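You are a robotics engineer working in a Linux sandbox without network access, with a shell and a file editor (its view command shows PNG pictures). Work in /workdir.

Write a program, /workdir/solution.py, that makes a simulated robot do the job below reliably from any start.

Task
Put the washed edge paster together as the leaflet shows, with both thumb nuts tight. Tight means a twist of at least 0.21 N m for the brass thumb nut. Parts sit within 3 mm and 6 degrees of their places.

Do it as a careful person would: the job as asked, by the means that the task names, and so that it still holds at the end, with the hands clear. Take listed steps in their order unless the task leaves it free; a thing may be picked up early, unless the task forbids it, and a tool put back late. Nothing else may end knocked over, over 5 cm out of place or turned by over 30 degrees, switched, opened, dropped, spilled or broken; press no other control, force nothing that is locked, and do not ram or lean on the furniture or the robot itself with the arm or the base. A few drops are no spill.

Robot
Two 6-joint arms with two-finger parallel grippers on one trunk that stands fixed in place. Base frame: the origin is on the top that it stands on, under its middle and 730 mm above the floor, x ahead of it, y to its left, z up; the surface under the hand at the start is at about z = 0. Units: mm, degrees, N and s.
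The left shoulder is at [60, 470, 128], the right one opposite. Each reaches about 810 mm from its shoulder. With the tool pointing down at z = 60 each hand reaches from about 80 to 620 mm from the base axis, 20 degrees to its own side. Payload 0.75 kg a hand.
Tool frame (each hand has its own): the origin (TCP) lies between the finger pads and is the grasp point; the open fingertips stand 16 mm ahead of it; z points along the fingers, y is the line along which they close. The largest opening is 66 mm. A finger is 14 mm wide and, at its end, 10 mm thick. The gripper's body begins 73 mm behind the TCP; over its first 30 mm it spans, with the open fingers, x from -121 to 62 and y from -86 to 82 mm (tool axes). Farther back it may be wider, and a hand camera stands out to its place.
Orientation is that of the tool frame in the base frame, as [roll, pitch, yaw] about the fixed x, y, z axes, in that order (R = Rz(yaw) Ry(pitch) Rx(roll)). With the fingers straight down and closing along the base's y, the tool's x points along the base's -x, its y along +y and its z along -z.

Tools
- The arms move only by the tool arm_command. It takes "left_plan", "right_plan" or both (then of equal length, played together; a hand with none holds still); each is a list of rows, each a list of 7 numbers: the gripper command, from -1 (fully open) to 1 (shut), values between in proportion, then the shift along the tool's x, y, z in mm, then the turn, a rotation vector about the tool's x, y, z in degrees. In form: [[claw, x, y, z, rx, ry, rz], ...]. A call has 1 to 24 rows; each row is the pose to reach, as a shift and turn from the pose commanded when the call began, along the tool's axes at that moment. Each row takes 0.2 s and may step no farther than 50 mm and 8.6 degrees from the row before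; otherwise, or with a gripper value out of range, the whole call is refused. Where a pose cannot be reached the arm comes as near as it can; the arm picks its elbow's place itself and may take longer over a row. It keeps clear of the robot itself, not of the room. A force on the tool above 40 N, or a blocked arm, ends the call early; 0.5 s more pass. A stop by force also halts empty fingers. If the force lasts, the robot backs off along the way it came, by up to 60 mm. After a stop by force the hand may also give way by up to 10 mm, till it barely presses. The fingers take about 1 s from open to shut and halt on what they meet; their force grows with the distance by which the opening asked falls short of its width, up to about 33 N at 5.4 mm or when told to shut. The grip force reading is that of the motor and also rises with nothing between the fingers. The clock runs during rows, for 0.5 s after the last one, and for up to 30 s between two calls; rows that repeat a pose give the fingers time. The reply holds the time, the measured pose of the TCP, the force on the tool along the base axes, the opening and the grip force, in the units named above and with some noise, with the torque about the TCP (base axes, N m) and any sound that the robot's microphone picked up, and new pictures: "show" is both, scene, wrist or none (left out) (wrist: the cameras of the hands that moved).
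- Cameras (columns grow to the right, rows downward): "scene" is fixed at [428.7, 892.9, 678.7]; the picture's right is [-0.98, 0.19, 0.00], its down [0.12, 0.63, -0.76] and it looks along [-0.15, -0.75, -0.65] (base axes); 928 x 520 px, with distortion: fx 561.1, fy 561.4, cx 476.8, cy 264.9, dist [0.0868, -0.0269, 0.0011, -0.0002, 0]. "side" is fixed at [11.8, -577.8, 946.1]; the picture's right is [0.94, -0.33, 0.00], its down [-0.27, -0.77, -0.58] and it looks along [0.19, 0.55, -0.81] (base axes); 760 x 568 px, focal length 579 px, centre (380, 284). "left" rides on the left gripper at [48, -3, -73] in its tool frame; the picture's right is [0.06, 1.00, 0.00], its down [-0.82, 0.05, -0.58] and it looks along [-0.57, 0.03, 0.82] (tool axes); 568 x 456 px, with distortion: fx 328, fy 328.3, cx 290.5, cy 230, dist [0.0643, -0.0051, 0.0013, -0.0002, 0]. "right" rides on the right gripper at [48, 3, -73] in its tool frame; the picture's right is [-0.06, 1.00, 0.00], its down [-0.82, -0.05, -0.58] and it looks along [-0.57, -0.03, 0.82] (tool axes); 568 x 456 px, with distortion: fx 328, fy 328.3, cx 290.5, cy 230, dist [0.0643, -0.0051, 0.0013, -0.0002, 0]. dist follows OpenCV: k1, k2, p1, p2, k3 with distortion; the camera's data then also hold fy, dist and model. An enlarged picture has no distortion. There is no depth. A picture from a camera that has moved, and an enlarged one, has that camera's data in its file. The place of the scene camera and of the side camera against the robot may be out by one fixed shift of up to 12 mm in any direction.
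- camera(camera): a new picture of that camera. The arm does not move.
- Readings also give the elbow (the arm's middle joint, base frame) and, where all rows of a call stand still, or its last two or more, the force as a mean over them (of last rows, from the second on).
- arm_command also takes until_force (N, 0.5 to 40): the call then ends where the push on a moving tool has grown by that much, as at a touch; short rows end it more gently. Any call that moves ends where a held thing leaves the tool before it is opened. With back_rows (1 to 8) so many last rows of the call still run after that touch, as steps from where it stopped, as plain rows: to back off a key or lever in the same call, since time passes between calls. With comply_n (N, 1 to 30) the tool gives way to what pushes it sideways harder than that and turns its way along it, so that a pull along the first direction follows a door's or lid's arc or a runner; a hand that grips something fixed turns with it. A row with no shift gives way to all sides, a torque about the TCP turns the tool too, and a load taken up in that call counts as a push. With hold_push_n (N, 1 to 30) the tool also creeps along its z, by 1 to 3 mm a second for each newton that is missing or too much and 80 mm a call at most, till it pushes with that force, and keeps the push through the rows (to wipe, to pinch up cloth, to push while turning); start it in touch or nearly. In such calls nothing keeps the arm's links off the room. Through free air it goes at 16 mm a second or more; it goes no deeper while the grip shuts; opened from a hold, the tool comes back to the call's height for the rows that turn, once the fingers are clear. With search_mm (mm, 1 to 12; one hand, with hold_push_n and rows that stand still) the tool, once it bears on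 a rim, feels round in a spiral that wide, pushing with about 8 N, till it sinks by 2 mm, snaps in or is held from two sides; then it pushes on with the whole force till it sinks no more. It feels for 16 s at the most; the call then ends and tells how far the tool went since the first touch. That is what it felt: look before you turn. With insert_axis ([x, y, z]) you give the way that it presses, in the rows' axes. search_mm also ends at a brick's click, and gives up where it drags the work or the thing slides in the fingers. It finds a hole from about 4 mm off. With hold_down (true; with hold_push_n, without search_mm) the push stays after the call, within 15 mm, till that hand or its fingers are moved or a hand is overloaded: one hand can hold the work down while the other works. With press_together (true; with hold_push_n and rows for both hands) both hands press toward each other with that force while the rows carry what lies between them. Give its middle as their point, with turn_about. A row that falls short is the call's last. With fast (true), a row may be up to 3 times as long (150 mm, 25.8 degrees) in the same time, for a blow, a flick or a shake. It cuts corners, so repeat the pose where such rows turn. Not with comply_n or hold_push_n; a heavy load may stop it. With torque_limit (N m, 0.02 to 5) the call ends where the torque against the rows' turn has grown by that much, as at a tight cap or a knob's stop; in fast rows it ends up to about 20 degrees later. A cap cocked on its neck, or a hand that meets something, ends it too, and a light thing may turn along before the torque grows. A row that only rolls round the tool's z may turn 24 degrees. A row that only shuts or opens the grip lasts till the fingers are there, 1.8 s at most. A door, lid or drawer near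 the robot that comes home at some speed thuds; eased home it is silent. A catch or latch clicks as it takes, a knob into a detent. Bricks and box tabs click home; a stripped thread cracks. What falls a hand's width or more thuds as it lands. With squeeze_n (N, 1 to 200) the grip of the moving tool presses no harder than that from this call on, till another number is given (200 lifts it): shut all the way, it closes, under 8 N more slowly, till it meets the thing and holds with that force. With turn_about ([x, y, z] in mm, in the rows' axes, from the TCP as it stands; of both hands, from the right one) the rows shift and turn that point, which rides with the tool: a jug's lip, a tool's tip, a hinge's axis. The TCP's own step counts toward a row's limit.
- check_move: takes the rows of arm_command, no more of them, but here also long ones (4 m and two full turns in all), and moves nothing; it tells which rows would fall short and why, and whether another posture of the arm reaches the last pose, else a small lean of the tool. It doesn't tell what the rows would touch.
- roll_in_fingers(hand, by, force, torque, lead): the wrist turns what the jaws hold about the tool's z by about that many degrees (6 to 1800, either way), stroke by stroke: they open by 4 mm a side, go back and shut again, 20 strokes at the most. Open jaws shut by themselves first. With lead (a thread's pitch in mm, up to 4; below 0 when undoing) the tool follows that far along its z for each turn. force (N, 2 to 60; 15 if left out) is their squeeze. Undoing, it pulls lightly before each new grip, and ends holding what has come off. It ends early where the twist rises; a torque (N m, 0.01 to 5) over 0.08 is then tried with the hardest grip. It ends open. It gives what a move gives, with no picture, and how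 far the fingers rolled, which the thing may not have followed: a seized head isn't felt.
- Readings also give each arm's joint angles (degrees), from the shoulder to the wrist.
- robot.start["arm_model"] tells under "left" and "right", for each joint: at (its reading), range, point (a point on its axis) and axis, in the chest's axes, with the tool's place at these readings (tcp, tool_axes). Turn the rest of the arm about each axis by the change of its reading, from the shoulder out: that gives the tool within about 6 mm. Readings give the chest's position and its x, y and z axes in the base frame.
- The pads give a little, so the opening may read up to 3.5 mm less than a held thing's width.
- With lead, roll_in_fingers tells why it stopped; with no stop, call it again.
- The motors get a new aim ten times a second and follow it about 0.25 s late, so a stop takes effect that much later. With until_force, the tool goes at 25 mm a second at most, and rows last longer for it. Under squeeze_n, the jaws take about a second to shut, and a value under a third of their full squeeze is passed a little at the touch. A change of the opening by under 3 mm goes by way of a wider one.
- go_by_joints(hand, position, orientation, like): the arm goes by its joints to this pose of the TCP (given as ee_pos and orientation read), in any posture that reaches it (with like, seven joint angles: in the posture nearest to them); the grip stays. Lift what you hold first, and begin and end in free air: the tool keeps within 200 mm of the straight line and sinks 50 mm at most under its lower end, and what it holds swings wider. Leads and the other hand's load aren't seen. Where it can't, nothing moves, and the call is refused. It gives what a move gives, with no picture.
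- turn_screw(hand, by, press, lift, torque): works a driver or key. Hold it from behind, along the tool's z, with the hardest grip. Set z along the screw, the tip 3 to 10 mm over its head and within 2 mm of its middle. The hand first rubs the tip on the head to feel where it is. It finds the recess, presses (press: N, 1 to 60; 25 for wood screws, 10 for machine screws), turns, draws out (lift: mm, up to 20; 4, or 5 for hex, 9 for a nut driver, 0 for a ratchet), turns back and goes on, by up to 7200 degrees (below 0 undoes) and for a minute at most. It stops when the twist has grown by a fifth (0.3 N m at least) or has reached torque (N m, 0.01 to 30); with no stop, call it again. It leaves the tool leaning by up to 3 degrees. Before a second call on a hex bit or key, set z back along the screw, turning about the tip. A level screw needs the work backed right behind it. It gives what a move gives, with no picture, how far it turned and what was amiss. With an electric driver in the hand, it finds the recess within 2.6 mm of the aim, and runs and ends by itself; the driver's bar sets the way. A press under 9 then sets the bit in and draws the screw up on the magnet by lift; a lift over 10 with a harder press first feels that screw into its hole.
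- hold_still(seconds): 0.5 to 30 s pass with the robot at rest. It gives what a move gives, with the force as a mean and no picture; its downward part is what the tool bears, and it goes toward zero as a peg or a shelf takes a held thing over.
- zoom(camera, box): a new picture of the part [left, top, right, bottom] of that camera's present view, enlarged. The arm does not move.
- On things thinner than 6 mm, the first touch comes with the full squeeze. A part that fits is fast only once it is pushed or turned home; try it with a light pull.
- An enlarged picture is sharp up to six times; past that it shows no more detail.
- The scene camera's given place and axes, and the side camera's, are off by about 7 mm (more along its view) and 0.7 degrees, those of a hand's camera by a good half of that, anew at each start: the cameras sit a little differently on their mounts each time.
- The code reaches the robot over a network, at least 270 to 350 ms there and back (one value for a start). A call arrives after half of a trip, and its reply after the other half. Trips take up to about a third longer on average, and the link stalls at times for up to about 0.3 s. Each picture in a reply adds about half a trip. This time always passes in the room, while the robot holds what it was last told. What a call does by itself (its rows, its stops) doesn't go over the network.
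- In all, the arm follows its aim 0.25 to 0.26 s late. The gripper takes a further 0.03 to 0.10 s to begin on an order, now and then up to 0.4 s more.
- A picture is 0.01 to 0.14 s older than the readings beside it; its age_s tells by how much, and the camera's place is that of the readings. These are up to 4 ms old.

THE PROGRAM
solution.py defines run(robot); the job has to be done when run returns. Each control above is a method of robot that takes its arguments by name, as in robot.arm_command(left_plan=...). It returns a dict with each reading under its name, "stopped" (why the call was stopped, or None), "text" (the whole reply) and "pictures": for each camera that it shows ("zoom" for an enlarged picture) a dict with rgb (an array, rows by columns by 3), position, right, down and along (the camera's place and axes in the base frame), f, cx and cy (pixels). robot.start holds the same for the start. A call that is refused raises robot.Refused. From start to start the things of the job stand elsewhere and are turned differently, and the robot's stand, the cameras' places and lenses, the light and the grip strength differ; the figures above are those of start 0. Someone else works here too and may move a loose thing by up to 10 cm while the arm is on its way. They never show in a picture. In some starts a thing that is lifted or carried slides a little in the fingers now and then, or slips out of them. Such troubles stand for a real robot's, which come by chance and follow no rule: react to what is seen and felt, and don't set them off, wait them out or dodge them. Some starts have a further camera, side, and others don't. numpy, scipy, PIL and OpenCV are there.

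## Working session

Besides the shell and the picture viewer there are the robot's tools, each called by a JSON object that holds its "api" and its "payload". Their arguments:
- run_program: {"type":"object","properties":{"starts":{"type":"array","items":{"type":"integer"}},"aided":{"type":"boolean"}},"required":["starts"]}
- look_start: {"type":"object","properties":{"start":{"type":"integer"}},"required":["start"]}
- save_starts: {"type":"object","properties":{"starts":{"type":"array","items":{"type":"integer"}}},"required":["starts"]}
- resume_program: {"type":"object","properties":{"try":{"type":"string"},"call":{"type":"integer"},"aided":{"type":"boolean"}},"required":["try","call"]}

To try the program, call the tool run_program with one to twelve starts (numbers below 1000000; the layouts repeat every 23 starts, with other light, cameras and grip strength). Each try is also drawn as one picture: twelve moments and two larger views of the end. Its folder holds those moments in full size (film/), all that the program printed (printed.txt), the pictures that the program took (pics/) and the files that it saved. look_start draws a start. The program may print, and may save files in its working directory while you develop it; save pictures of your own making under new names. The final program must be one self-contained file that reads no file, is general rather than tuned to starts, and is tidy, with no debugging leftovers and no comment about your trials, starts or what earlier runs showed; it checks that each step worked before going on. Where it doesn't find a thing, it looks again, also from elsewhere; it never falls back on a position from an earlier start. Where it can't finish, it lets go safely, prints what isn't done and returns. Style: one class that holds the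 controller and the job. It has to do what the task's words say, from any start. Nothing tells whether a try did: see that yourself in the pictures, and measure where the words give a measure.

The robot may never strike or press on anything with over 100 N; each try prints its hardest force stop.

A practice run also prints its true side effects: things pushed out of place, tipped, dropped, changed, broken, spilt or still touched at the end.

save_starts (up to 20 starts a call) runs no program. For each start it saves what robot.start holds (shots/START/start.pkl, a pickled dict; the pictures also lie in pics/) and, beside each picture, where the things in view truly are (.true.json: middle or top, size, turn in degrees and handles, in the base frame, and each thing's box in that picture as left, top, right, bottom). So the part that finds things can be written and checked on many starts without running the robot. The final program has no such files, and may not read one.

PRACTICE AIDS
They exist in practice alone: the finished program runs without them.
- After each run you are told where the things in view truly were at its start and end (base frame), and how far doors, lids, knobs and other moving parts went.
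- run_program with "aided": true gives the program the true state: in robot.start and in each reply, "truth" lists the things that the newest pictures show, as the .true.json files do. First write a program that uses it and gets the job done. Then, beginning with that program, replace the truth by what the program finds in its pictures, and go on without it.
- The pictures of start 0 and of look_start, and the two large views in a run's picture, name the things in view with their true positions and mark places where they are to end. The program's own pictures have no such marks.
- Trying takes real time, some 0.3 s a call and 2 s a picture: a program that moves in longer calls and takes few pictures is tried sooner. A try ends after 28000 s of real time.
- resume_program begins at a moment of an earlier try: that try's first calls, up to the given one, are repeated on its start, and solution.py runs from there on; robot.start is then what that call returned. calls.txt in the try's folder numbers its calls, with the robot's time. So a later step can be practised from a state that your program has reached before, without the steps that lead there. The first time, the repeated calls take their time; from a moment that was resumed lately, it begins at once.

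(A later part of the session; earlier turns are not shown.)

```bash
cd /workdir; sed -n 1,470p src/g_job.py
```

```text
# ---------------------------------------------------------------- the robot and its job

class EdgePasterJob:
    def __init__(self, robot):
        self.robot = robot
        self.troubles = (RuntimeError, ValueError, robot.Refused)
        self.arms = [make_arm(hand, robot.start) for hand in ("left", "right")]
        self.frame = None
        self.things = []
        self.shunned = []
        self.mirages = []
        self.lost_at = {}
        self.frame_in_doubt = False

    # ------------------------------------------------------------ moving

    def note(self, reply):
        for arm in self.arms:
            arm.reading = read_joints(reply, arm.hand, arm.drawn_shoulder)
            arm.opening = max(reply[arm.hand + "_opening"], 0.0)
        return reply

    def resume(self, arm, reply):
        """After a call that moved the arm by itself, take its aim to be where it stands."""
        sag = gravity_sag(arm.reading)
        measured = "commanded pose is now the measured one" in reply["text"]
        arm.intent, arm.aim = arm.reading, arm.reading - (0 if measured else sag)
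        arm.leaning, arm.adrift = np.sign(sag) * measured, True

    def anchor(self, arm):
        """Rows tell only changes of the aim. In free air, tell the arm the aim itself, and bend a straight elbow."""
        bend = (40 - arm.reading[2]) / (TUCKED[2] - arm.reading[2]) if arm.reading[2] < LOWEST[2] else 0.0
        joints = np.clip(arm.reading + bend * (TUCKED - arm.reading) * (0, 1, 1, 0, 1, 0), LOWEST, HIGHEST)
        aim = joints - gravity_sag(joints)
        tool = tool_pose(arm.drawn_shoulder, aim)
        try:
            self.note(self.robot.go_by_joints(
                hand=arm.hand, position=tool[:3, 3].tolist(),
                orientation=Rotation.from_matrix(tool[:3, :3]).as_euler("xyz", degrees=True).tolist(),
                like=np.insert(aim * JOINT_SIGNS[arm.hand], 2, 0).tolist()))
        except self.robot.Refused:
            return
        arm.aim, arm.leaning, arm.adrift = aim, np.zeros(6), False

    def play(self, arm, rows, **limit):
        """Play rows. Being stopped is a trouble unless a limit asked for it, and so is falling short."""
        reply = self.note(self.robot.arm_command(**{arm.hand + "_plan": rows}, show="none", **limit))
        short = "out of reach" in reply["text"]
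        if reply["stopped"] or short:
            self.resume(arm, reply)
        if short or (reply["stopped"] and not limit):
            raise RuntimeError(f"the {arm.hand} hand was held up: {reply['stopped'] or 'out of reach'}")
        return reply

    def permits(self, arm, tool, opening):
        """Whether the robot lets the hand come down to this pose. It is asked where that is near its own body."""
        inward = toward_body(arm, tool, opening)
        if inward is None:
            return True
        down = [lean_into_reach(arm, shift(*4 * inward) @ lifted(arm, tool, height))
                for height in (140, 105, 80, 60, 45, 32, 22, 14, 7, 0)]
        if any(joints is None for joints in down):
            return False
        for other in self.arms:
            self.park(other)
        back, claw = inv(tool_pose(arm.drawn_shoulder, arm.aim)), 1 - 2 * opening / WIDE_OPEN
        rows = [[claw] + to_step(back @ tool_pose(arm.drawn_shoulder, joints - gravity_sag(joints))).tolist()
                for joints in [*np.linspace(arm.reading, down[0], 14)[1:-1], *down]]
        return "fall short" not in self.robot.check_move(**{arm.hand + "_plan": rows})["text"]

    def send(self, arm, aims):
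        """Play these joint aims, one a row."""
        for first in range(0, len(aims), 22):
            back, batch = inv(tool_pose(arm.drawn_shoulder, arm.aim)), aims[first:first + 22]
            self.play(arm, [[arm.claw] + to_step(back @ tool_pose(arm.drawn_shoulder, aim)).tolist() for aim in batch])
            arm.aim = batch[-1]

    def follow(self, arm, path, pace=30.0, touching=False):
        """Lead the joints along a path, at most pace mm a row, aiming past it by their sag and friction.

        In free air the path starts from the readings. In touch it starts from what was last intended, so that
        the arm keeps pressing."""
        start = farthest = arm.intent if touching else arm.reading
        lead, aims = arm.aim + gravity_sag(start) - start, [arm.aim]
        trust = np.where(np.abs(path[-1] - start) > JOINT_PLAY, 0.0 if touching else 0.6, 0.0)
        for joints in path:
            ahead = joints - farthest
            turns = (np.abs(ahead) > JOINT_PLAY) & (ahead * arm.leaning <= 0)
            arm.leaning = np.where(turns, np.sign(ahead), arm.leaning)
            farthest = np.where(ahead * arm.leaning > 0, joints, farthest)
            slack = np.where(turns, 1.0, trust) * (arm.leaning * friction_lag(joints) - lead)
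            if len(aims) == 1 and np.any(turns):
                aims.append(arm.aim + 0.8 * slack)
            lead, trust = lead + slack, 0.0
            aims.append(joints - gravity_sag(joints) + lead)
        arm.intent = path[-1]
        self.send(arm, paced(arm, np.array(aims), pace))

    def relax(self, arm):
        """Stop pressing, so that the hand does not spring away when it lets go."""
        self.send(arm, paced(arm, np.array([arm.aim, arm.reading - gravity_sag(arm.reading)]), 8.0))
        arm.intent, arm.leaning = arm.reading, np.zeros(6)

    def glide(self, arm, tool, pace=12.0, touching=False):
        """Move the tool in a straight line."""
        start = tool_at(arm, arm.intent if touching else arm.reading)
        step = to_step(inv(start) @ tool)
        count = int(max(np.linalg.norm(step[:3]) / 8, np.linalg.norm(step[3:]) / 6)) + 1
        path = [lean_into_reach(arm, start @ from_step(step * (k + 1) / count)) for k in range(count)]
        if any(joints is None for joints in path):
            raise RuntimeError(f"the {arm.hand} hand cannot reach there")
        self.follow(arm, path, pace, touching)

    def ease(self, arm, tool, point=FINGERTIP * Z):
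        """Make a last small correction."""
        goal = fine_step(arm, tool, point)
        if goal is None:
            raise RuntimeError(f"the {arm.hand} hand cannot reach there")
        self.follow(arm, [goal], 6.0)

    def travel(self, arm, goal):
        if goal is None:
            raise RuntimeError(f"the {arm.hand} hand cannot reach there")
        if arm.adrift and underside(arm, arm.reading) > 130:
            self.anchor(arm)
        self.follow(arm, find_route(arm, goal, self.obstacles(arm.load)))

    def set_jaws(self, arm, opening):
        arm.claw = float(np.clip(1 - 2 * opening / WIDE_OPEN, -1, 1))
        self.note(self.robot.arm_command(**{arm.hand + "_plan": [[arm.claw] + [0] * 6]}, show="none"))

    def open_wide(self, arm):
        if not arm.load and (arm.claw > -1 or arm.opening < WIDE_OPEN - 2):
            self.rise(arm)
            self.set_jaws(arm, WIDE_OPEN)

    def rise(self, arm):
        """Go up, above everything on the table."""
        path = climb(arm, arm.reading, CRUISE_HEIGHT)[1:]
        if path:
            self.follow(arm, path, 12.0)

    def park(self, arm):
        if np.abs(arm.reading - TUCKED).max() > 5:
            self.travel(arm, TUCKED)

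    def take_turn(self, arm):
        for other in self.arms:
            if other is not arm:
                self.park(other)

    def obstacles(self, *but):
        things = [(thing.kind.shape, thing.pose) for thing in self.things if not any(thing is other for other in but)]
        if not self.known(LEAFLET):
            things.append((BACK_OF_TABLE, np.eye(4)))
        return things + [(MAST, np.eye(4))] + [(PEDESTAL, arm.shoulder) for arm in self.arms]

    # ------------------------------------------------------------ looking

    def known(self, kind):
        return [thing for thing in self.things if thing.kind is kind]

    def loose(self):
        return [thing for thing in self.things if not thing.seat and len(thing.kind.grasps)]

    def screens(self, *but):
        return [(shape, pose, 0.7) for shape, pose in self.obstacles(*but) if shape is not BACK_OF_TABLE]

    def look(self, arm):
        view = make_view(self.robot.camera(camera=arm.hand)["pictures"][arm.hand])
        joints = solve_joints(arm.drawn_shoulder, view.pose @ inv(arm.drawn_mount))
        shot = place_shot(Record(view=view, arm=arm, joints=joints, opening=round(arm.opening)))
        if arm.load:
            arm.load.pose = shot.tool @ arm.load.in_hand
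        return shot

    def look_around(self, arm, places, shots, need, distance):
        """Add pictures, one at a time, until the places have been seen that well."""
        for _ in range(6):
            wanted = np.full(len(places), need)
            for shot in shots:
                shown = sight(shot.arm, shot.camera[None], places)[0]
                for thing in self.known(FRAME) + self.known(LEAFLET):
                    back = inv(thing.pose)
                    shown *= ~hidden_by(thing.kind.shape, carry(back, shot.camera[:3, 3]), carry(back, places + 5 * Z))
                wanted -= shown
            goal = next_view(arm, places, wanted, distance, self.obstacles())
            if goal is None:
                return
            self.take_turn(arm)
            self.open_wide(arm)
            self.travel(arm, goal)
            shots.append(self.look(arm))
            yield shots[-1]

    def look_over(self, places, shots, need, distance):
        """Let each arm look at the places on its side."""
        for arm in sorted(self.arms, key=lambda arm: -np.abs(arm.reading - TUCKED).max()):
            reach = np.linalg.norm(places[:, :2] - arm.shoulder[:2, 3], axis=1)
            own = (places[:, 1] * np.sign(arm.shoulder[1, 3]) >= 0) & (reach > 120) & (reach < 680)
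            if own.any():
                list(self.look_around(arm, places[own], shots, need, distance))

    def fit(self, shot, thing, spread, guess=None):
        return fit_shape([(shot.view, shot.camera, [shot.fingers] + self.screens(thing))], thing.kind.shape,
                         thing.pose if guess is None else guess, spread)

    def refit(self, shot, thing, narrow, wide, guess=None):
        """Fit a thing that has most likely stayed within the narrow spread, but may have slipped within the wide."""
        stayed = self.fit(shot, thing, narrow, guess)
        slipped = self.fit(shot, thing, wide, guess)
        return slipped if slipped.support > stayed.support + 0.12 else stayed

    def find_frame(self, arm, shots):
        """Look around until a picture shows the frame, and take its rough pose from that."""
        middle = TABLE[np.linalg.norm(TABLE[:, :2] - (290, 0), axis=1) < 230]
        for shot in self.look_around(arm, middle, [], 2.0, 410):
            shots.append(shot)
            guesses = [proposal.pose @ half for proposal in propose([shot], FRAME, FRAME.rests, [])[:2]
                       for half in HALF_TURNS]
            fits = [fit_shape([(shot.view, shot.camera, [shot.fingers])], FRAME.shape, guess,
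                              spread_of((5, 5, 12), 3.0)) for guess in guesses]
            best = max(fits, key=lambda fit: fit.support, default=None)
            print("frame:", [round(fit.support, 2) for fit in fits])
            if best and best.support > 0.58 and best.count > 200:
                ray = best.pose[:3, 3] - shot.camera[:3, 3]
                return shift(*best.pose[:3, 3] - ray * best.pose[2, 3] / ray[2]) @ turn(Z, yaw_of(best.pose))
        return None

    def circle_frame(self, arm):
        """Pictures of the frame from six postures that differ as much as may be."""
        self.take_turn(arm)
        self.open_wide(arm)
        postures = looking_postures(arm, [self.frame.pose[:3, 3] + 30 * Z], (290, 340), (0, 15, 32))[0]
        # Leaning far back, the upper arm falls to the other side of its play, which it never does at work.
        postures = postures[postures[:, 1] > -40]
        chosen, apart, shots = [], 1000 - strain(arm, postures), []
        for _ in range(6):
            joints = first_free(arm, postures[np.argsort(-apart)], self.obstacles())
            if joints is None:
                raise RuntimeError(f"the {arm.hand} hand cannot get a look at the frame")
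            chosen.append(joints)
            apart = np.minimum(apart, np.linalg.norm((postures - joints) * (1, 1, 1, 1, 1, 0.3), axis=1))
        while chosen:
            self.travel(arm, chosen.pop(int(np.argmin([np.abs(goal - arm.reading).max() for goal in chosen]))))
            shots.append(self.look(arm))
        return shots

    def calibrate(self, arm, shots, sightings):
        """Learn how the camera sits on the hand from the fingertips, and how the arm truly stands from the frame."""
        arm.mount = find_mount([shot.view for shot in shots], arm.drawn_mount)
        before = len(sightings)
        self.frame.pose, covariance = fit_errors(self.arms, sightings, self.frame.pose)
        for shot in shots:
            effects = error_effects(self.arms, arm, shot.joints, self.frame.pose)
            spread = root_of(effects @ covariance @ effects.T + np.diag([2] * 3 + [0.2] * 3))
            fit = self.fit(place_shot(shot), self.frame, spread)
            print(f"{arm.hand} calibration: {fit.support:.2f}", to_step(inv(self.frame.pose) @ fit.pose).round(1))
            if fit.support > 0.5:
                sightings.append((arm, shot.joints, inv(shot.camera) @ fit.pose, fit.covariance))
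                self.frame.pose, covariance = fit_errors(self.arms, sightings, self.frame.pose)
        print(f"{arm.hand} errors {np.linalg.norm(arm.errors):.1f}", self.frame.pose[:2, 3], yaw_of(self.frame.pose))
        return len(sightings) - before >= 4 and np.linalg.norm(arm.errors) < 8

    def survey(self):
        """Find the frame, calibrate both arms on it, and find everything else."""
        for first in self.arms * 2:
            shots, sightings, self.things = [], [], []
            pose = self.find_frame(first, shots)
            if pose is None:
                continue
            self.frame = make_thing(FRAME, pose)
            self.things.append(self.frame)
            for arm in sorted(self.arms, key=lambda arm: arm is not first):
                shots += self.circle_frame(arm)
                if not self.calibrate(arm, shots[-6:], sightings):
                    break
            else:
                shots = [place_shot(shot) for shot in shots]
                for need in (1.0, 2.0, 3.0):
                    self.look_over(TABLE, shots, need, 410)
                    if self.take_stock(shots, STOCK, int(need > 1)):
                        break
                return True
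            for arm in self.arms:
                with_errors(arm, 0 * arm.errors)
        raise RuntimeError("the frame was not found")

    def take_stock(self, shots, stock, effort):
        """Find in the pictures what is missing of the stock. Tells whether all of it is known now."""
        for kind, count in stock:
            while len(self.known(kind)) < count:
                fit = find_kind(shots, kind, self.screens(), self.mirages, max(effort, kind is NUT))
                fit = fit or (effort and self.unmask(shots, kind))
                if not fit:
                    break
                self.things.append(make_thing(kind, fit.pose, len(stock) == 1))
        return all(len(self.known(kind)) >= count for kind, count in stock)

    def unmask(self, shots, kind):
        """The fit of a thing that was taken for something else, which is then forgotten; or None."""
        others = [thing for thing in self.loose() if thing.kind is not kind]
        screens = self.screens(*others)
        fit = find_kind(shots, kind, screens, self.mirages, 1)
        if fit is None:
            return None
        rivals = [other for other in others if gap_between(other.kind.shape, other.pose, kind.shape, fit.pose) < -4]
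        qualities = [confirm(shots, rival.kind, rival.pose, screens).quality for rival in rivals]
        if not rivals or max(qualities) > fit.quality - 0.03:
            return None
        for rival in rivals:
            self.forget(rival)
        return fit

    def forget(self, thing):
        self.things = [other for other in self.things if other is not thing]
        self.lost_at[thing.kind.name] = thing.pose[:2, 3]

    def search(self, kind):
        """Look for what is missing of a kind, in ever wider circles round where it was last known to be."""
        shots, stock = [], [entry for entry in STOCK if entry[0] is kind]
        distances = np.linalg.norm(TABLE[:, :2] - self.lost_at.get(kind.name, (250, 0)), axis=1)
        for radius, need, distance in ((130, 1.5, 300), (280, 1.5, 380), (0, 0, 0), (2000, 1.0, 410), (2000, 2.5, 340)):
            if radius:
                self.look_over(TABLE[distances < radius], shots, need, distance)
            else:
                shots += self.circle_frame(self.arms[int(self.frame.pose[1, 3] < 0)])
            if shots and self.take_stock(shots, stock, 2):
                return

    def find_moved_frame(self):
        """Look from above, with an empty hand, for the frame, which is not where it was."""
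        parts, shots, place = [thing for thing in self.things if thing.seat], [], self.frame.pose[:2, 3]
        arm = min(self.arms, key=lambda arm: (bool(arm.load), np.linalg.norm(arm.shoulder[:2, 3] - place)))
        for need in (1.5, 3.0):
            list(self.look_around(arm, TABLE[np.linalg.norm(TABLE[:, :2] - place, axis=1) < 200], shots, need, 380))
            others, fits = self.screens(self.frame, *parts), []
            proposals = propose(shots, FRAME, FRAME.rests, others)[:3]
            for pose in [self.frame.pose] + [proposal.pose for proposal in proposals]:
                mounted = [(part.kind.shape, pose @ inv(self.frame.pose) @ part.pose, 2.0) for part in parts]
                fits.append(confirm(shots, FRAME, pose, others + mounted))
            best = max(fits, key=lambda fit: fit.quality)
            print("  frame again:", [round(fit.quality, 2) for fit in fits], to_step(inv(self.frame.pose) @ best.pose).round(1))
            if best.quality > 0.55:
                self.move_frame(flattened(best.pose))
                return
        raise RuntimeError("the frame was not found again")

    def move_frame(self, pose):
        change, self.frame.pose = pose @ inv(self.frame.pose), pose
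        for thing in self.things:
            if thing.seat:
                thing.pose = change @ thing.pose

    def refit_frame(self, shot):
        """Update the frame's pose, and that of the parts in it, from a close picture."""
        flat = flattened(self.frame.pose)
        narrow, wide = spread_of(0.5, (0.1, 0.1, 0.2)), spread_of((5, 5, 0.7), (0.2, 0.2, 2.5))
        fit = self.refit(shot, self.frame, narrow, wide, flat)
        print(f"  frame: {fit.support:.2f} of {fit.count}", to_step(inv(flat) @ fit.pose).round(1))
        if fit.count < 40:
            return
        if max(fit.support, fit.outer_support - 0.2) < 0.42:
            self.frame_in_doubt = True
            raise RuntimeError("the frame is not where it was")
        self.move_frame(fit.pose)

    def refit_loose(self, shot, thing):
        """Update the pose of a part that lies about where it is thought to."""
        degrees = min(6, 300 / thing.kind.shape.radius)
        fit = self.refit(shot, thing, resting_spread(thing.kind, thing.pose, 4, degrees, 2),
                         spread_of(6, degrees, shift(*thing.kind.centre)))
        print(f"  {thing.kind.name}: {fit.support:.2f} of {fit.count}", to_step(inv(thing.pose) @ fit.pose).round(1))
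        if fit.support < 0.45:
            return False
        thing.pose = fit.pose
        return True

    def refit_load(self, shot, arm):
        """Update how the part sits between the fingers. Tells whether it was seen there, and has not swung round."""
        thing = arm.load
        if not self.holds(arm, thing):
            raise RuntimeError(f"the {thing.kind.name} has left the fingers")
        pads = inv(thing.in_hand) @ shift(PAD_MIDDLE, 0, FINGERTIP - 4)
        wide = spread_of((5, 0.5, 4), (1, 10, 1), pads)
        fit = self.refit(shot, thing, spread_of((1.0, 0.4, 0.5), (0.5, 2.0, 0.5), pads), wide)
        if fit.support < 0.5:
            swung = max((self.fit(shot, thing, wide, thing.pose @ pads @ turn(Y, angle) @ inv(pads))
                         for angle in (-90, -70, -50, -30, 30, 50, 70, 90)), key=lambda fit: fit.support)
            fit = swung if swung.support > max(fit.support + 0.15, 0.5) else fit
        print(f"  held {thing.kind.name}: {fit.support:.2f} of {fit.count}",
              to_step(inv(shot.tool) @ fit.pose @ inv(thing.in_hand)).round(1), arm.opening)
        if fit.support < 0.3:
            return False
        swing = np.linalg.norm(to_step(inv(thing.pose) @ fit.pose)[3:])
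        thing.pose, thing.in_hand = fit.pose, inv(shot.tool) @ fit.pose
        return swing < 40

    def check_load(self, shot, arm):
        if not self.refit_load(shot, arm):
            raise RuntimeError(f"the {arm.load.kind.name} is not in the fingers as it should be")

    # ------------------------------------------------------------ handling parts

    def seat_stops(self, thing, seat, entry):
        kind, obstacles = thing.kind, self.obstacles(thing)
        place, stroke = self.frame.pose @ shift(*seat), entry - seat[2] + 6
        return [make_stop(arm, kind, place, obstacles, self.permits, self.shunned, stroke, True) for arm in self.arms]

    def plan_move(self, things, seats, entry):
        """Pair the loose parts with the free seats. Gives a part, its seat and the next move that brings it nearer."""
        pairs = {}
        for i, thing in enumerate(things):
            sources = [make_stop(arm, thing.kind, thing.pose, self.obstacles(thing), self.permits, self.shunned)
                       for arm in self.arms]
            for j, seat in enumerate(seats):
                targets = self.seat_stops(thing, seat, entry)
                move = cheapest(best_move(source, target) for source, target in zip(sources, targets))
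                pairs[i, j] = Record(thing=thing, seat=seat, sources=sources, targets=targets, move=move,
                                     cost=min(move.cost, 12.0) if move else 12.0)
        pair = pairs[min(pairs, key=lambda key: 1.01 * pairs[key].cost + sum(
            other.cost for (i, j), other in pairs.items() if i != key[0] and j != key[1]))]
        kind, obstacles, move = pair.thing.kind, self.obstacles(pair.thing), pair.move
        if pair.cost > 5:
            relay = relay_moves(pair.sources, pair.targets, obstacles, kind.rests)
            if relay and (move is None or relay.cost + 3 < move.cost):
                move = relay
        move = move or righting_move(pair.sources, obstacles)
        if move:
            print(f"{kind.name}: {move.arm.hand} hand, cost {move.cost:.1f}, to the {'frame' if move.into_frame else 'table'}")
        return pair.thing, pair.seat, move

    def push_free(self, thing):
        """Push a part that no hand can take a little way across the table."""
        push = plan_push(self.arms, thing.kind, thing.pose, self.obstacles(thing), self.permits)
        if push is None:
            raise RuntimeError(f"no hand can get at the {thing.kind.name}")
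        arm = push.arm
        self.take_turn(arm)
        self.rise(arm)
        self.set_jaws(arm, 2)
        self.travel(arm, lean_into_reach(arm, lifted(arm, push.start, 40)))
        self.come_down(arm, raised(push.start, push.press / 2))
        for share in (0.0, 0.5, 1.0):
            self.glide(arm, shift(*share * push.stroke - push.press * Z) @ push.start, 5.0, push.press > 0)
        self.relax(arm)
        self.glide(arm, shift(*0.9 * push.stroke + 10 * Z) @ push.start, 6.0)
        thing.pose = shift(*push.stroke) @ thing.pose
        self.rise(arm)

    def holds(self, arm, thing):
        return -4.5 < arm.opening - thing.kind.widths[thing.grasp] < 2.5

    def come_down(self, arm, tool):
        """Lower the hand to this pose from not far above it, and stop if it meets something on the way."""
        for height in (max(tool_at(arm, arm.reading)[2, 3] - tool[2, 3] - 12, 12), 12, 6, 2):
            if height < 12 or tool_at(arm, arm.reading)[2, 3] > tool[2, 3] + height + 3:
                self.glide(arm, lifted(arm, tool, height))
            if np.linalg.norm((tool_at(arm, arm.reading) - lifted(arm, tool, height))[:3, 3]) > 5 + height / 3:
                raise RuntimeError(f"something is in the way of the {arm.hand} hand")
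        self.ease(arm, raised(tool, 0.4))

    def grip(self, arm, thing, opening):
        """Come down on a part from just above it, and shut the fingers on it."""
        grasp = thing.kind.grasps[thing.grasp]
        tool = thing.pose @ grasp
        self.set_jaws(arm, opening)
        self.come_down(arm, tool)
```

```bash
cd /workdir; sed -n 471,928p src/g_job.py
```

```text
        print("  at the part", to_step(inv(tool) @ tool_at(arm, arm.reading)).round(1))
        self.set_jaws(arm, 0)
        print(f"  closed to {arm.opening:.1f} on {thing.kind.widths[thing.grasp]}")
        if not self.holds(arm, thing):
            self.set_jaws(arm, opening)
            raise RuntimeError(f"the fingers missed the {thing.kind.name}")
        miss = to_step(inv(tool_at(arm, arm.reading)) @ tool) * (1, 0, 1, 0, 1, 0)
        thing.in_hand, arm.load = from_step(miss) @ inv(grasp), thing

    def look_closely(self, arm, thing):
        """Hold the open hand as near over a part as there is room, and update its pose and its neighbours'."""
        kind, hand, obstacles = thing.kind, hand_shape(WIDE_OPEN), self.obstacles(thing)
        tool = thing.pose @ kind.grasps[thing.grasp]
        least = highest_point(kind.shape, thing.pose) + 25 - lowest_point(hand, tool)
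        rise = max([least] + [height + 10 for height in least + np.arange(0, 90, 10)
                              if gap_to(obstacles, hand, lifted(arm, tool, height)) < 6])
        self.take_turn(arm)
        self.open_wide(arm)
        self.travel(arm, lean_into_reach(arm, lifted(arm, tool, rise)))
        shot = self.look(arm)
        if not self.refit_loose(shot, thing):
            self.mirages.append(thing)
            raise RuntimeError(f"the {kind.name} is not where it was")
        for other in self.loose() + self.known(CRADLE):
            if other is not thing and gap_between(hand, tool, other.kind.shape, other.pose) < 10:
                self.refit_loose(shot, other)
        return shot

    def other_way_round(self, shot, thing):
        """The true pose of a part whose two sides have been mistaken for each other from afar, or None."""
        kind, upward = thing.kind, thing.pose[2, 2]
        if kind is TROUGH and abs(upward) > 0.95 and looks_hollow(shot, thing.pose) != (upward > 0):
            return thing.pose @ shift(z=kind.shape.high[2]) @ turn(X, 180)
        if kind is FEED_TABLE:
            kept, turned = (self.fit(shot, thing, resting_spread(kind, pose, 4, 4, 2), pose)
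                            for pose in thing.pose @ HALF_TURNS)
            print(f"  way round {kept.support:.2f} {turned.support:.2f}")
            if turned.support > kept.support + 0.02:
                return turned.pose
        return None

    def pick(self, thing, move):
        """Take a part up, unless a close look shows that the plan does not hold. Tells whether it is held well."""
        arm, kind, opening = move.arm, thing.kind, approach_opening(thing.kind, move.grasp)
        thing.pose, thing.grasp = move.take, move.grasp
        try:
            true_pose = self.other_way_round(self.look_closely(arm, thing), thing)
            if true_pose is not None:
                thing.pose = true_pose
                return False
            tool = thing.pose @ kind.grasps[move.grasp]
            if not np.isfinite(room_cost(arm, tool, opening, self.obstacles(thing), 0.0)):
                self.shunned.append(move.take @ kind.grasps[move.grasp])
                return False
            self.grip(arm, thing, opening)
        except self.troubles:
            self.shunned.append(move.take @ kind.grasps[move.grasp])
            self.forget(thing)
            raise
        thing.origin = thing.pose
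        self.glide(arm, lifted(arm, thing.pose @ inv(thing.in_hand), 22), 8.0)
        self.check_load(self.look(arm), arm)
        if (thing.in_hand @ kind.grasps[move.grasp])[2, 3] > 8:
            print(f"The {kind.name} has slid to the fingertips, and is set down again.")
            self.bring_load(arm, raised(thing.pose, lowest_point(kind.shape, thing.origin)
                                        - lowest_point(kind.shape, thing.pose)))
            self.let_go(arm)
            self.forget(thing)
        return arm.load is thing

    def load_miss(self, arm, pose):
        """The step, in base axes, from the pose that the load should have to the one that it has."""
        held = tool_at(arm, arm.reading) @ arm.load.in_hand
        return np.r_[held[:3, 3] - pose[:3, 3], to_step(held @ inv(pose))[3:]]

    def bring_load(self, arm, pose, pace=6.0, touching=False):
        self.glide(arm, pose @ inv(arm.load.in_hand), pace, touching)
        print(f"    z {pose[2, 3]:.1f} miss", self.load_miss(arm, pose).round(1))

    def let_go(self, arm):
        thing = arm.load
        thing.pose = tool_at(arm, arm.reading) @ thing.in_hand
        self.relax(arm)
        self.set_jaws(arm, release_opening(thing.kind, thing.grasp))
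        arm.load = None
        rise = highest_point(thing.kind.shape, thing.pose) + 8 - underside(arm, arm.reading)
        self.glide(arm, raised(tool_at(arm, arm.reading), rise), 6.0)

    def put_down(self, arm, pose):
        thing = arm.load
        self.travel(arm, lean_into_reach(arm, raised(pose, 30) @ inv(thing.in_hand)))
        as_planned = self.refit_load(self.look(arm), arm)
        if not as_planned:
            pose = raised(thing.pose, -lowest_point(thing.kind.shape, thing.pose))
        for height in (16, 8, 3, -1.5):
            self.bring_load(arm, raised(pose, height))
            if self.load_miss(arm, raised(pose, height))[2] > 6.5:
                break
        self.let_go(arm)
        thing.pose, thing.seat, thing.sought = shift(*(thing.pose - pose)[:2, 3]) @ pose, None, False
        if height > 0 or not as_planned:
            self.forget(thing)

    def load_effects(self, arm):
        return tool_effects(arm.shoulder, arm.reading + arm.zeros, arm.load.in_hand[:3, 3])

    def line_up(self, arm, pose):
        """Hold the load just so far over a pose, and so far aside, that the shoulder alone will bring it there."""
        effects = self.load_effects(arm)
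        arc = effects[:3, 1] / effects[2, 1]
        self.bring_load(arm, shift(*5 * arc) @ pose)
        for tries in range(5):
            miss = self.load_miss(arm, pose)
            print("    lining up", (miss[:3] - arc * miss[2] * (1, 1, 0)).round(1), miss[3:].round(1))
            if np.linalg.norm(miss[:2] - arc[:2] * miss[2]) < 0.45 + 0.05 * tries and 0.8 < miss[2] < 5.5:
                break
            hover = shift(*arc * (miss[2] if 1.5 < miss[2] < 4.5 else 3.5)) @ pose
            self.ease(arm, hover @ inv(arm.load.in_hand), arm.load.in_hand[:3, 3])

    def dip(self, arm, pose, press, sway=0.0):
        """Lower the load toward press mm under a pose, and tell by how much it got under it.

        Only the shoulder presses, so that the load does not skid where it bears. The wrist may sway it from finger to
        finger, since that does not turn it between the pads."""
        effects, goal = self.load_effects(arm), arm.reading - gravity_sag(arm.reading)
        goal[1] += friction_lag(arm.reading)[1] - (self.load_miss(arm, pose)[2] + press) / effects[2, 1]
        aims = np.linspace(arm.aim, goal, 13 if sway else 3)[1:]
        if sway:
            way = np.linalg.solve(effects[[0, 1, 5], 3:], np.r_[tool_at(arm, arm.reading)[:2, 1], 0])
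            phases = np.linspace(0, 4 * np.pi, 13)[1:]
            aims[:, 3:] += np.outer(sway * np.sin(phases), way) + np.outer(np.sin(phases / 2), (0, 0, 1))
        self.send(arm, aims)
        arm.intent, arm.leaning = arm.reading, np.eye(6)[1]
        print(f"    dip {press} {sway} z {pose[2, 3]:.1f}", self.load_miss(arm, pose).round(1))
        return -self.load_miss(arm, pose)[2]

    def enter(self, arm, pose):
        """Try to get the load past the lip on which it would bear in this pose."""
        self.line_up(arm, pose)
        depth = self.dip(arm, pose, 4.5)
        if depth < 3:
            depth = self.dip(arm, pose, 4, 3.5)
        if 1.2 < depth < 3:
            depth = self.dip(arm, pose, 6.5)
        return depth >= 3

    def sink(self, arm, pose):
        """Press the load, which the frame now guides, down to a pose. Tells whether it got there."""
        self.bring_load(arm, raised(pose, -2), 4.0, True)
        for press, sway in ((4, 0), (4, 4), (6, 5), (7, 0)):
            if self.load_miss(arm, pose)[2] < 0:
                break
            self.dip(arm, raised(pose, max(self.load_miss(arm, pose)[2] - 3, 0)), press, sway)
        return self.load_miss(arm, pose)[2] < 0

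    def seat_pose(self, seat, twin, height=None):
        return self.frame.pose @ shift(seat[0], seat[1], seat[2] if height is None else height) @ twin

    def vantage(self, arm, tool):
        """A posture level with this pose of the tool, and near it, from which edges of the frame show both ways."""
        options, obstacles = [], self.obstacles(arm.load)
        for offset in ((0, 0), (40, 0), (40, 40), (40, -40), (80, 0), (80, 50), (80, -50), (0, 60), (0, -60)):
            joints = lean_into_reach(arm, shift(*tool[:2, :2] @ offset) @ tool)
            if joints is None or (options and path_gap(arm, [joints], obstacles) < 20):
                continue
            there = tool_at(arm, joints)
            screens = self.screens(self.frame, arm.load) + [
                (arm.load.kind.shape, there @ arm.load.in_hand, 0.7), (finger_shape(round(arm.opening)), there, 1.0)]
            back = inv(there @ arm.mount)
            edges = visible_edges(arm.lens, FRAME.shape, back @ self.frame.pose,
                                  [(shape, back @ pose, margin) for shape, pose, margin in screens])
            options.append((np.abs(FRAME.shape.edge.along[edges.index[edges.outer], :2]).sum(axis=0).min(), joints))
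            if options[-1][0] > 35:
                break
        print("  vantage", [round(option[0]) for option in options])
        return max(options, key=lambda option: option[0], default=(0, None))[1]

    def look_at_seat(self, arm, seat_pose):
        """See where the load and the frame are, and that the hand will have room with the load as it is held."""
        shot, thing = self.look(arm), arm.load
        self.check_load(shot, arm)
        self.refit_frame(shot)
        tool = seat_pose() @ inv(thing.in_hand)
        print("  room", round(gap_to(self.obstacles(thing), hand_shape(release_opening(thing.kind, thing.grasp)), tool), 1))
        if not np.isfinite(room_cost(arm, tool, release_opening(thing.kind, thing.grasp), self.obstacles(thing), -2.0)):
            raise RuntimeError(f"the {thing.kind.name} has slid too far in the fingers")
        return shot

    def insert(self, arm, seat, twin, entry):
        """Carry the load over its seat, see that the frame is still there, and set the load in."""
        thing = arm.load
        above = functools.partial(self.seat_pose, seat, twin)
        high = max(entry + 24, 132 - lowest_point(thing.kind.shape, twin))
        self.travel(arm, self.vantage(arm, above(high) @ inv(thing.in_hand)))
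        self.look_at_seat(arm, above)
        if np.linalg.norm(self.load_miss(arm, above(high))[:2]) > 4:
            self.bring_load(arm, above(high), 20.0)
        for offsets in TRIALS:
            self.bring_load(arm, above(entry + 13), 12.0)
            shot = self.look_at_seat(arm, above)
            for offset in offsets:
                aside = shift(*shot.tool[:2, :2] @ offset)
                if self.enter(arm, aside @ above(entry)):
                    if self.sink(arm, above(seat[2] + 1.5)):
                        self.let_go(arm)
                        thing.pose, thing.seat, thing.twin, thing.arm = above(), seat, twin, arm
                        return
                    break
            self.relax(arm)
        self.frame_in_doubt = True
        self.shunned.append(above() @ thing.kind.grasps[thing.grasp])
        raise RuntimeError(f"the {thing.kind.name} does not go in")

    def measure_seated(self, thing, arm, spread, content=lambda pose: True):
        """Fit a part that has been set into the frame: from above it and then, unless content with that, from aside."""
        self.take_turn(arm)
        self.rise(arm)
        self.open_wide(arm)
        steps, pose, plainest = [], thing.pose, 0.0
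        for attempt in range(5):
            if attempt:
                postures = looking_postures(arm, [thing.pose[:3, 3]], (200, 250), (20, 35))[0]
                change = np.abs(postures - arm.reading).max(axis=1)
                self.travel(arm, first_free(arm, postures[np.argsort(np.abs(change - 80))], self.obstacles()))
            shot = self.look(arm)
            self.refit_frame(shot)
            fit = self.refit(shot, thing, spread, 3.5 * spread)
            print(f"  seated {thing.kind.name}: {fit.support:.2f} of {fit.count}",
                  to_step(inv(thing.pose) @ fit.pose).round(1))
            plainest = max(plainest, fit.support)
            if fit.support > 0.42 and fit.count > 30:
                steps.append(to_step(inv(thing.pose) @ fit.pose))
                pose = thing.pose @ from_step(np.median(steps, axis=0))
                if content(pose) or len(steps) == 3:
                    break
        if plainest < (0.42 if thing.kind.colour in GREYS else 0.28):
            self.forget(thing)
            raise RuntimeError(f"the {thing.kind.name} is not in its place")
        return pose

    def sits_right(self, thing, pose):
        place, slack = self.seat_pose(thing.seat, thing.twin), 1 + 0.12 * min(thing.resets, 2)
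        x, y, z = (pose - place)[:3, 3]
        return (np.linalg.norm([x, y, max(z, 0)]) < 2.4 * slack
                and np.linalg.norm(to_step(inv(place) @ pose)[3:]) < 4.5 * slack)

    def check_seated(self, thing, entry):
        """See that a part sits in its place. If it does not, take it up and set it in again."""
        arm, kind, content = thing.arm, thing.kind, functools.partial(self.sits_right, thing)
        thing.pose = self.measure_seated(thing, arm, spread_of((1, 1, 1.5), 1.5), content)
        if content(thing.pose):
            thing.pose, thing.done = self.seat_pose(thing.seat, thing.twin), True
            return
        thing.resets += 1
        print(f"The {kind.name} does not sit right.")
        tool = thing.pose @ kind.grasps[thing.grasp]
        self.set_jaws(arm, release_opening(kind, thing.grasp) + 3)
        self.travel(arm, lean_into_reach(arm, raised(tool, 128 - lowest_point(hand_shape(WIDE_OPEN), tool))))
        self.grip(arm, thing, release_opening(kind, thing.grasp) + 3)
        self.bring_load(arm, raised(thing.pose, entry + 15 - thing.seat[2]))
        self.insert(arm, thing.seat, thing.twin, entry)

    # ------------------------------------------------------------ the nuts

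    def roll(self, arm, degrees, step, **limit):
        """Turn the wrist alone, by at most 24 steps. Gives the twist that then opposes tightening."""
        count = min(int(abs(degrees) / step) + 1, 24)
        degrees = float(np.clip(degrees, -count * step, count * step))
        rows = [[arm.claw, 0, 0, 0, 0, 0, degrees * (k + 1) / count] for k in range(count)]
        reply = self.play(arm, rows, **limit)
        if not reply["stopped"]:
            arm.aim, arm.intent = arm.aim + degrees * np.eye(6)[5], arm.reading
        return Record(stopped=reply["stopped"],
                      twist=-tool_at(arm, arm.reading)[:3, 2] @ reply[arm.hand + "_wrist_torque"])

    def nut_grip(self, nut, foot):
        return self.frame.pose @ shift(nut.seat[0], nut.seat[1], foot + 6.5 + FINGERTIP) @ DOWN

    def plan_strokes(self, nut):
        """The arm that best reaches a nut from above, and the widest span through which its wrist can turn there."""
        options = []
        for arm in self.arms:
            tool = self.nut_grip(nut, nut.seat[2])
            postures = [lean_into_reach(arm, tool @ turn(Z, half), 9.0) for half in (0, 180)]
            for joints in [joints for joints in postures if joints is not None][:1]:
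                spans = [[]]
                for wrist in range(-160, 161, 10):
                    pose = tool_at(arm, np.r_[joints[:5], wrist])
                    if (gap_to(self.obstacles(nut), hand_shape(NUT_OPENING), pose, 10.0) > 6
                            and clear_of_body(arm, pose, NUT_OPENING)):
                        spans[-1].append(wrist)
                    else:
                        spans.append([])
                span = max(spans, key=len)
                if len(span) > 8:
                    cost = strain(arm, np.r_[joints[:5], 0]) + 20 / len(span) + 500 * (1 + pose[2, 2])
                    options.append(Record(arm=arm, cost=cost, first=span[0], last=span[-1],
                                          start=np.r_[joints[:5], span[0]]))
        if not options:
            raise RuntimeError("no hand can turn the thumb nut")
        return cheapest(options)

    def centre_on_nut(self, arm, nut, foot, heights=()):
        """Bring the open fingers round the nut, by way of these heights over it, without turning the wrist."""
        for tries, height in enumerate([*heights, 0, 0, 0, 0, 0, 0], -len(heights)):
            tool, now = raised(self.nut_grip(nut, foot), height), tool_at(arm, arm.reading)
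            tool = tool @ turn(Z, yaw_of(inv(tool) @ now))
            miss, slack = (now - tool)[:3, 3], 1 + 0.3 * max(tries, 0)
            print("    at the nut", miss.round(1))
            if np.linalg.norm(miss) > 5:
                self.glide(arm, tool, 6.0)
            elif np.linalg.norm(miss[:2]) > slack or abs(miss[2]) > slack + 0.5:
                self.ease(arm, tool)
            elif not height:
                return
        raise RuntimeError(f"the {arm.hand} hand does not get round the thumb nut")

    def pull_tight(self, arm, idle, last):
        """Turn on in small steps. Gives the highest twist, beyond that of the idle wrist, that the nut has taken."""
        twists = []
        while arm.aim[5] < last + 3 and len(twists) < 24:
            twists.append(self.roll(arm, 2.5, 24).twist - idle)
            if min(twists[-2:]) > 1.4 * TIGHT or twists[-1] > 2 * TIGHT or (len(twists) > 5 and max(twists) < 0.08):
                break
        print("    twists", np.round(twists, 2))
        return max(twists, default=0.0)

    def screw_down(self, nut):
        """Run a nut down its stud, stroke by stroke, until it is tight, and see that it sits on the keeper plate."""
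        strokes = self.plan_strokes(nut)
        arm, foot = strokes.arm, nut.pose[2, 3]
        self.take_turn(arm)
        self.open_wide(arm)
        self.travel(arm, lean_into_reach(arm, raised(tool_at(arm, strokes.start), 30)))
        self.refit_frame(self.look(arm))
        self.set_jaws(arm, NUT_OPENING)
        self.centre_on_nut(arm, nut, foot, (12, 5))
        idle, turned, twists = [0.05], 0.0, [0.0]
        while max(twists) < 1.4 * TIGHT and sum(twist > 1.15 * TIGHT for twist in twists) < 2 and turned < 8 * 360:
            self.roll(arm, strokes.first - arm.aim[5], 23)
            self.centre_on_nut(arm, nut, foot)
            self.set_jaws(arm, 0)
            if not self.holds(arm, nut):
                break
            start, felt, step = arm.reading[5], Record(stopped=None), 20 if foot > KEEPER_TOP + 2.5 else 8
            while arm.aim[5] < strokes.last - 1 and not felt.stopped:
                felt = self.roll(arm, strokes.last - arm.aim[5], step, torque_limit=0.14)
                print(f"    wrist {arm.reading[5]:.0f} twist {felt.twist:.2f} foot {foot:.1f}")
                if not felt.stopped and felt.twist < 0.15:
                    idle.append(felt.twist)
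            if felt.stopped and self.holds(arm, nut):
                twists.append(self.pull_tight(arm, np.median(idle), strokes.last))
            turned += max(arm.reading[5] - start, 120)
            foot = max(foot - THREAD_PITCH * (arm.reading[5] - start) / 360, KEEPER_TOP)
            nut.pose = self.seat_pose(nut.seat, nut.twin, foot)
            self.relax(arm)
            self.set_jaws(arm, NUT_OPENING)
        self.set_jaws(arm, NUT_OPENING)
        self.glide(arm, raised(tool_at(arm, arm.reading), 20), 6.0)
        foot = self.measure_seated(nut, arm, spread_of((0.3, 0.3, 1.5), 0.5))[2, 3] - self.frame.pose[2, 3]
        nut.pose = self.seat_pose(nut.seat, nut.twin, np.clip(foot, KEEPER_TOP, nut.seat[2]))
        if max(twists) < 1.15 * TIGHT or foot > KEEPER_TOP + 2.5:
            raise RuntimeError("the thumb nut is not tight yet")
        nut.tight = True

    # ------------------------------------------------------------ the job

    def recover(self):
        """After any trouble: both hands empty and above the things, and the frame's place known."""
        for arm in self.arms:
            thing = arm.load
            if thing:
                self.relax(arm)
                if not self.holds(arm, thing):
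                    self.drop_load(arm)
            elif arm.claw == 1:
                self.set_jaws(arm, arm.opening + 10)
            self.rise(arm)
            arm.adrift = True
        if self.frame_in_doubt:
            self.find_moved_frame()
            self.frame_in_doubt = False
        for arm, thing in [(arm, arm.load) for arm in self.arms if arm.load]:
            self.put_down(arm, resting_place(arm, self.obstacles(thing)))
            self.forget(thing)

    def drop_load(self, arm):
        thing, arm.load = arm.load, None
        thing.pose = tool_at(arm, arm.reading) @ thing.in_hand
        self.forget(thing)

    def advance(self, kind, seats, entry):
        """Do the next thing that a step of the leaflet needs. Tells whether the step is complete."""
        for thing in self.known(kind):
            if thing.seat and not thing.done:
                self.check_seated(thing, entry)
                return False
            if thing.seat and kind is NUT and not thing.tight:
                self.screw_down(thing)
                return False
        seats = [seat for seat in seats if all(thing.seat != seat for thing in self.known(kind))]
        if not seats:
            return True
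        if sum(not thing.seat for thing in self.known(kind)) < len(seats):
            self.search(kind)
        things = [thing for thing in self.known(kind) if not thing.seat]
        if not things:
            raise RuntimeError(f"the {kind.name} was not found")
        thing, seat, move = self.plan_move(things, seats, entry)
        if move is None:
            if thing.sought:
                self.push_free(thing)
            self.forget(thing)
        elif self.pick(thing, move):
            if move.into_frame:
                self.insert(move.arm, seat, inv(self.frame.pose @ shift(*seat)) @ move.leave, entry)
            else:
                self.put_down(move.arm, move.leave)
        return False

    def persist(self, action, tries):
        """Repeat an action until it says that it is complete, recovering from troubles in between."""
        troubles = []
        for _ in range(tries):
            try:
                if troubles:
                    self.recover()
                if action():
                    return True
                troubles = []
            except self.troubles as trouble:
                print(f"Trouble: {trouble}.")
                troubles.append(str(trouble))
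            if troubles[-5:] == troubles[-1:] * 5 and troubles:
                break
        return False

    def withdraw(self):
        self.recover()
        for arm in self.arms:
            self.open_wide(arm)
            self.park(arm)
        return True

    def run(self):
        steps = list(STEPS)
        if self.persist(self.survey, 2):
            while steps and self.persist(functools.partial(self.advance, *steps[0]), 8 + 8 * len(steps[0][1])):
                steps.pop(0)
        self.persist(self.withdraw, 3)
        if steps:
            print("Not done:", ", ".join(kind.name for kind, _, _ in steps))
        else:
            print("The edge paster is put together, and both thumb nuts are tight.")


def run(robot):
    EdgePasterJob(robot).run()
```

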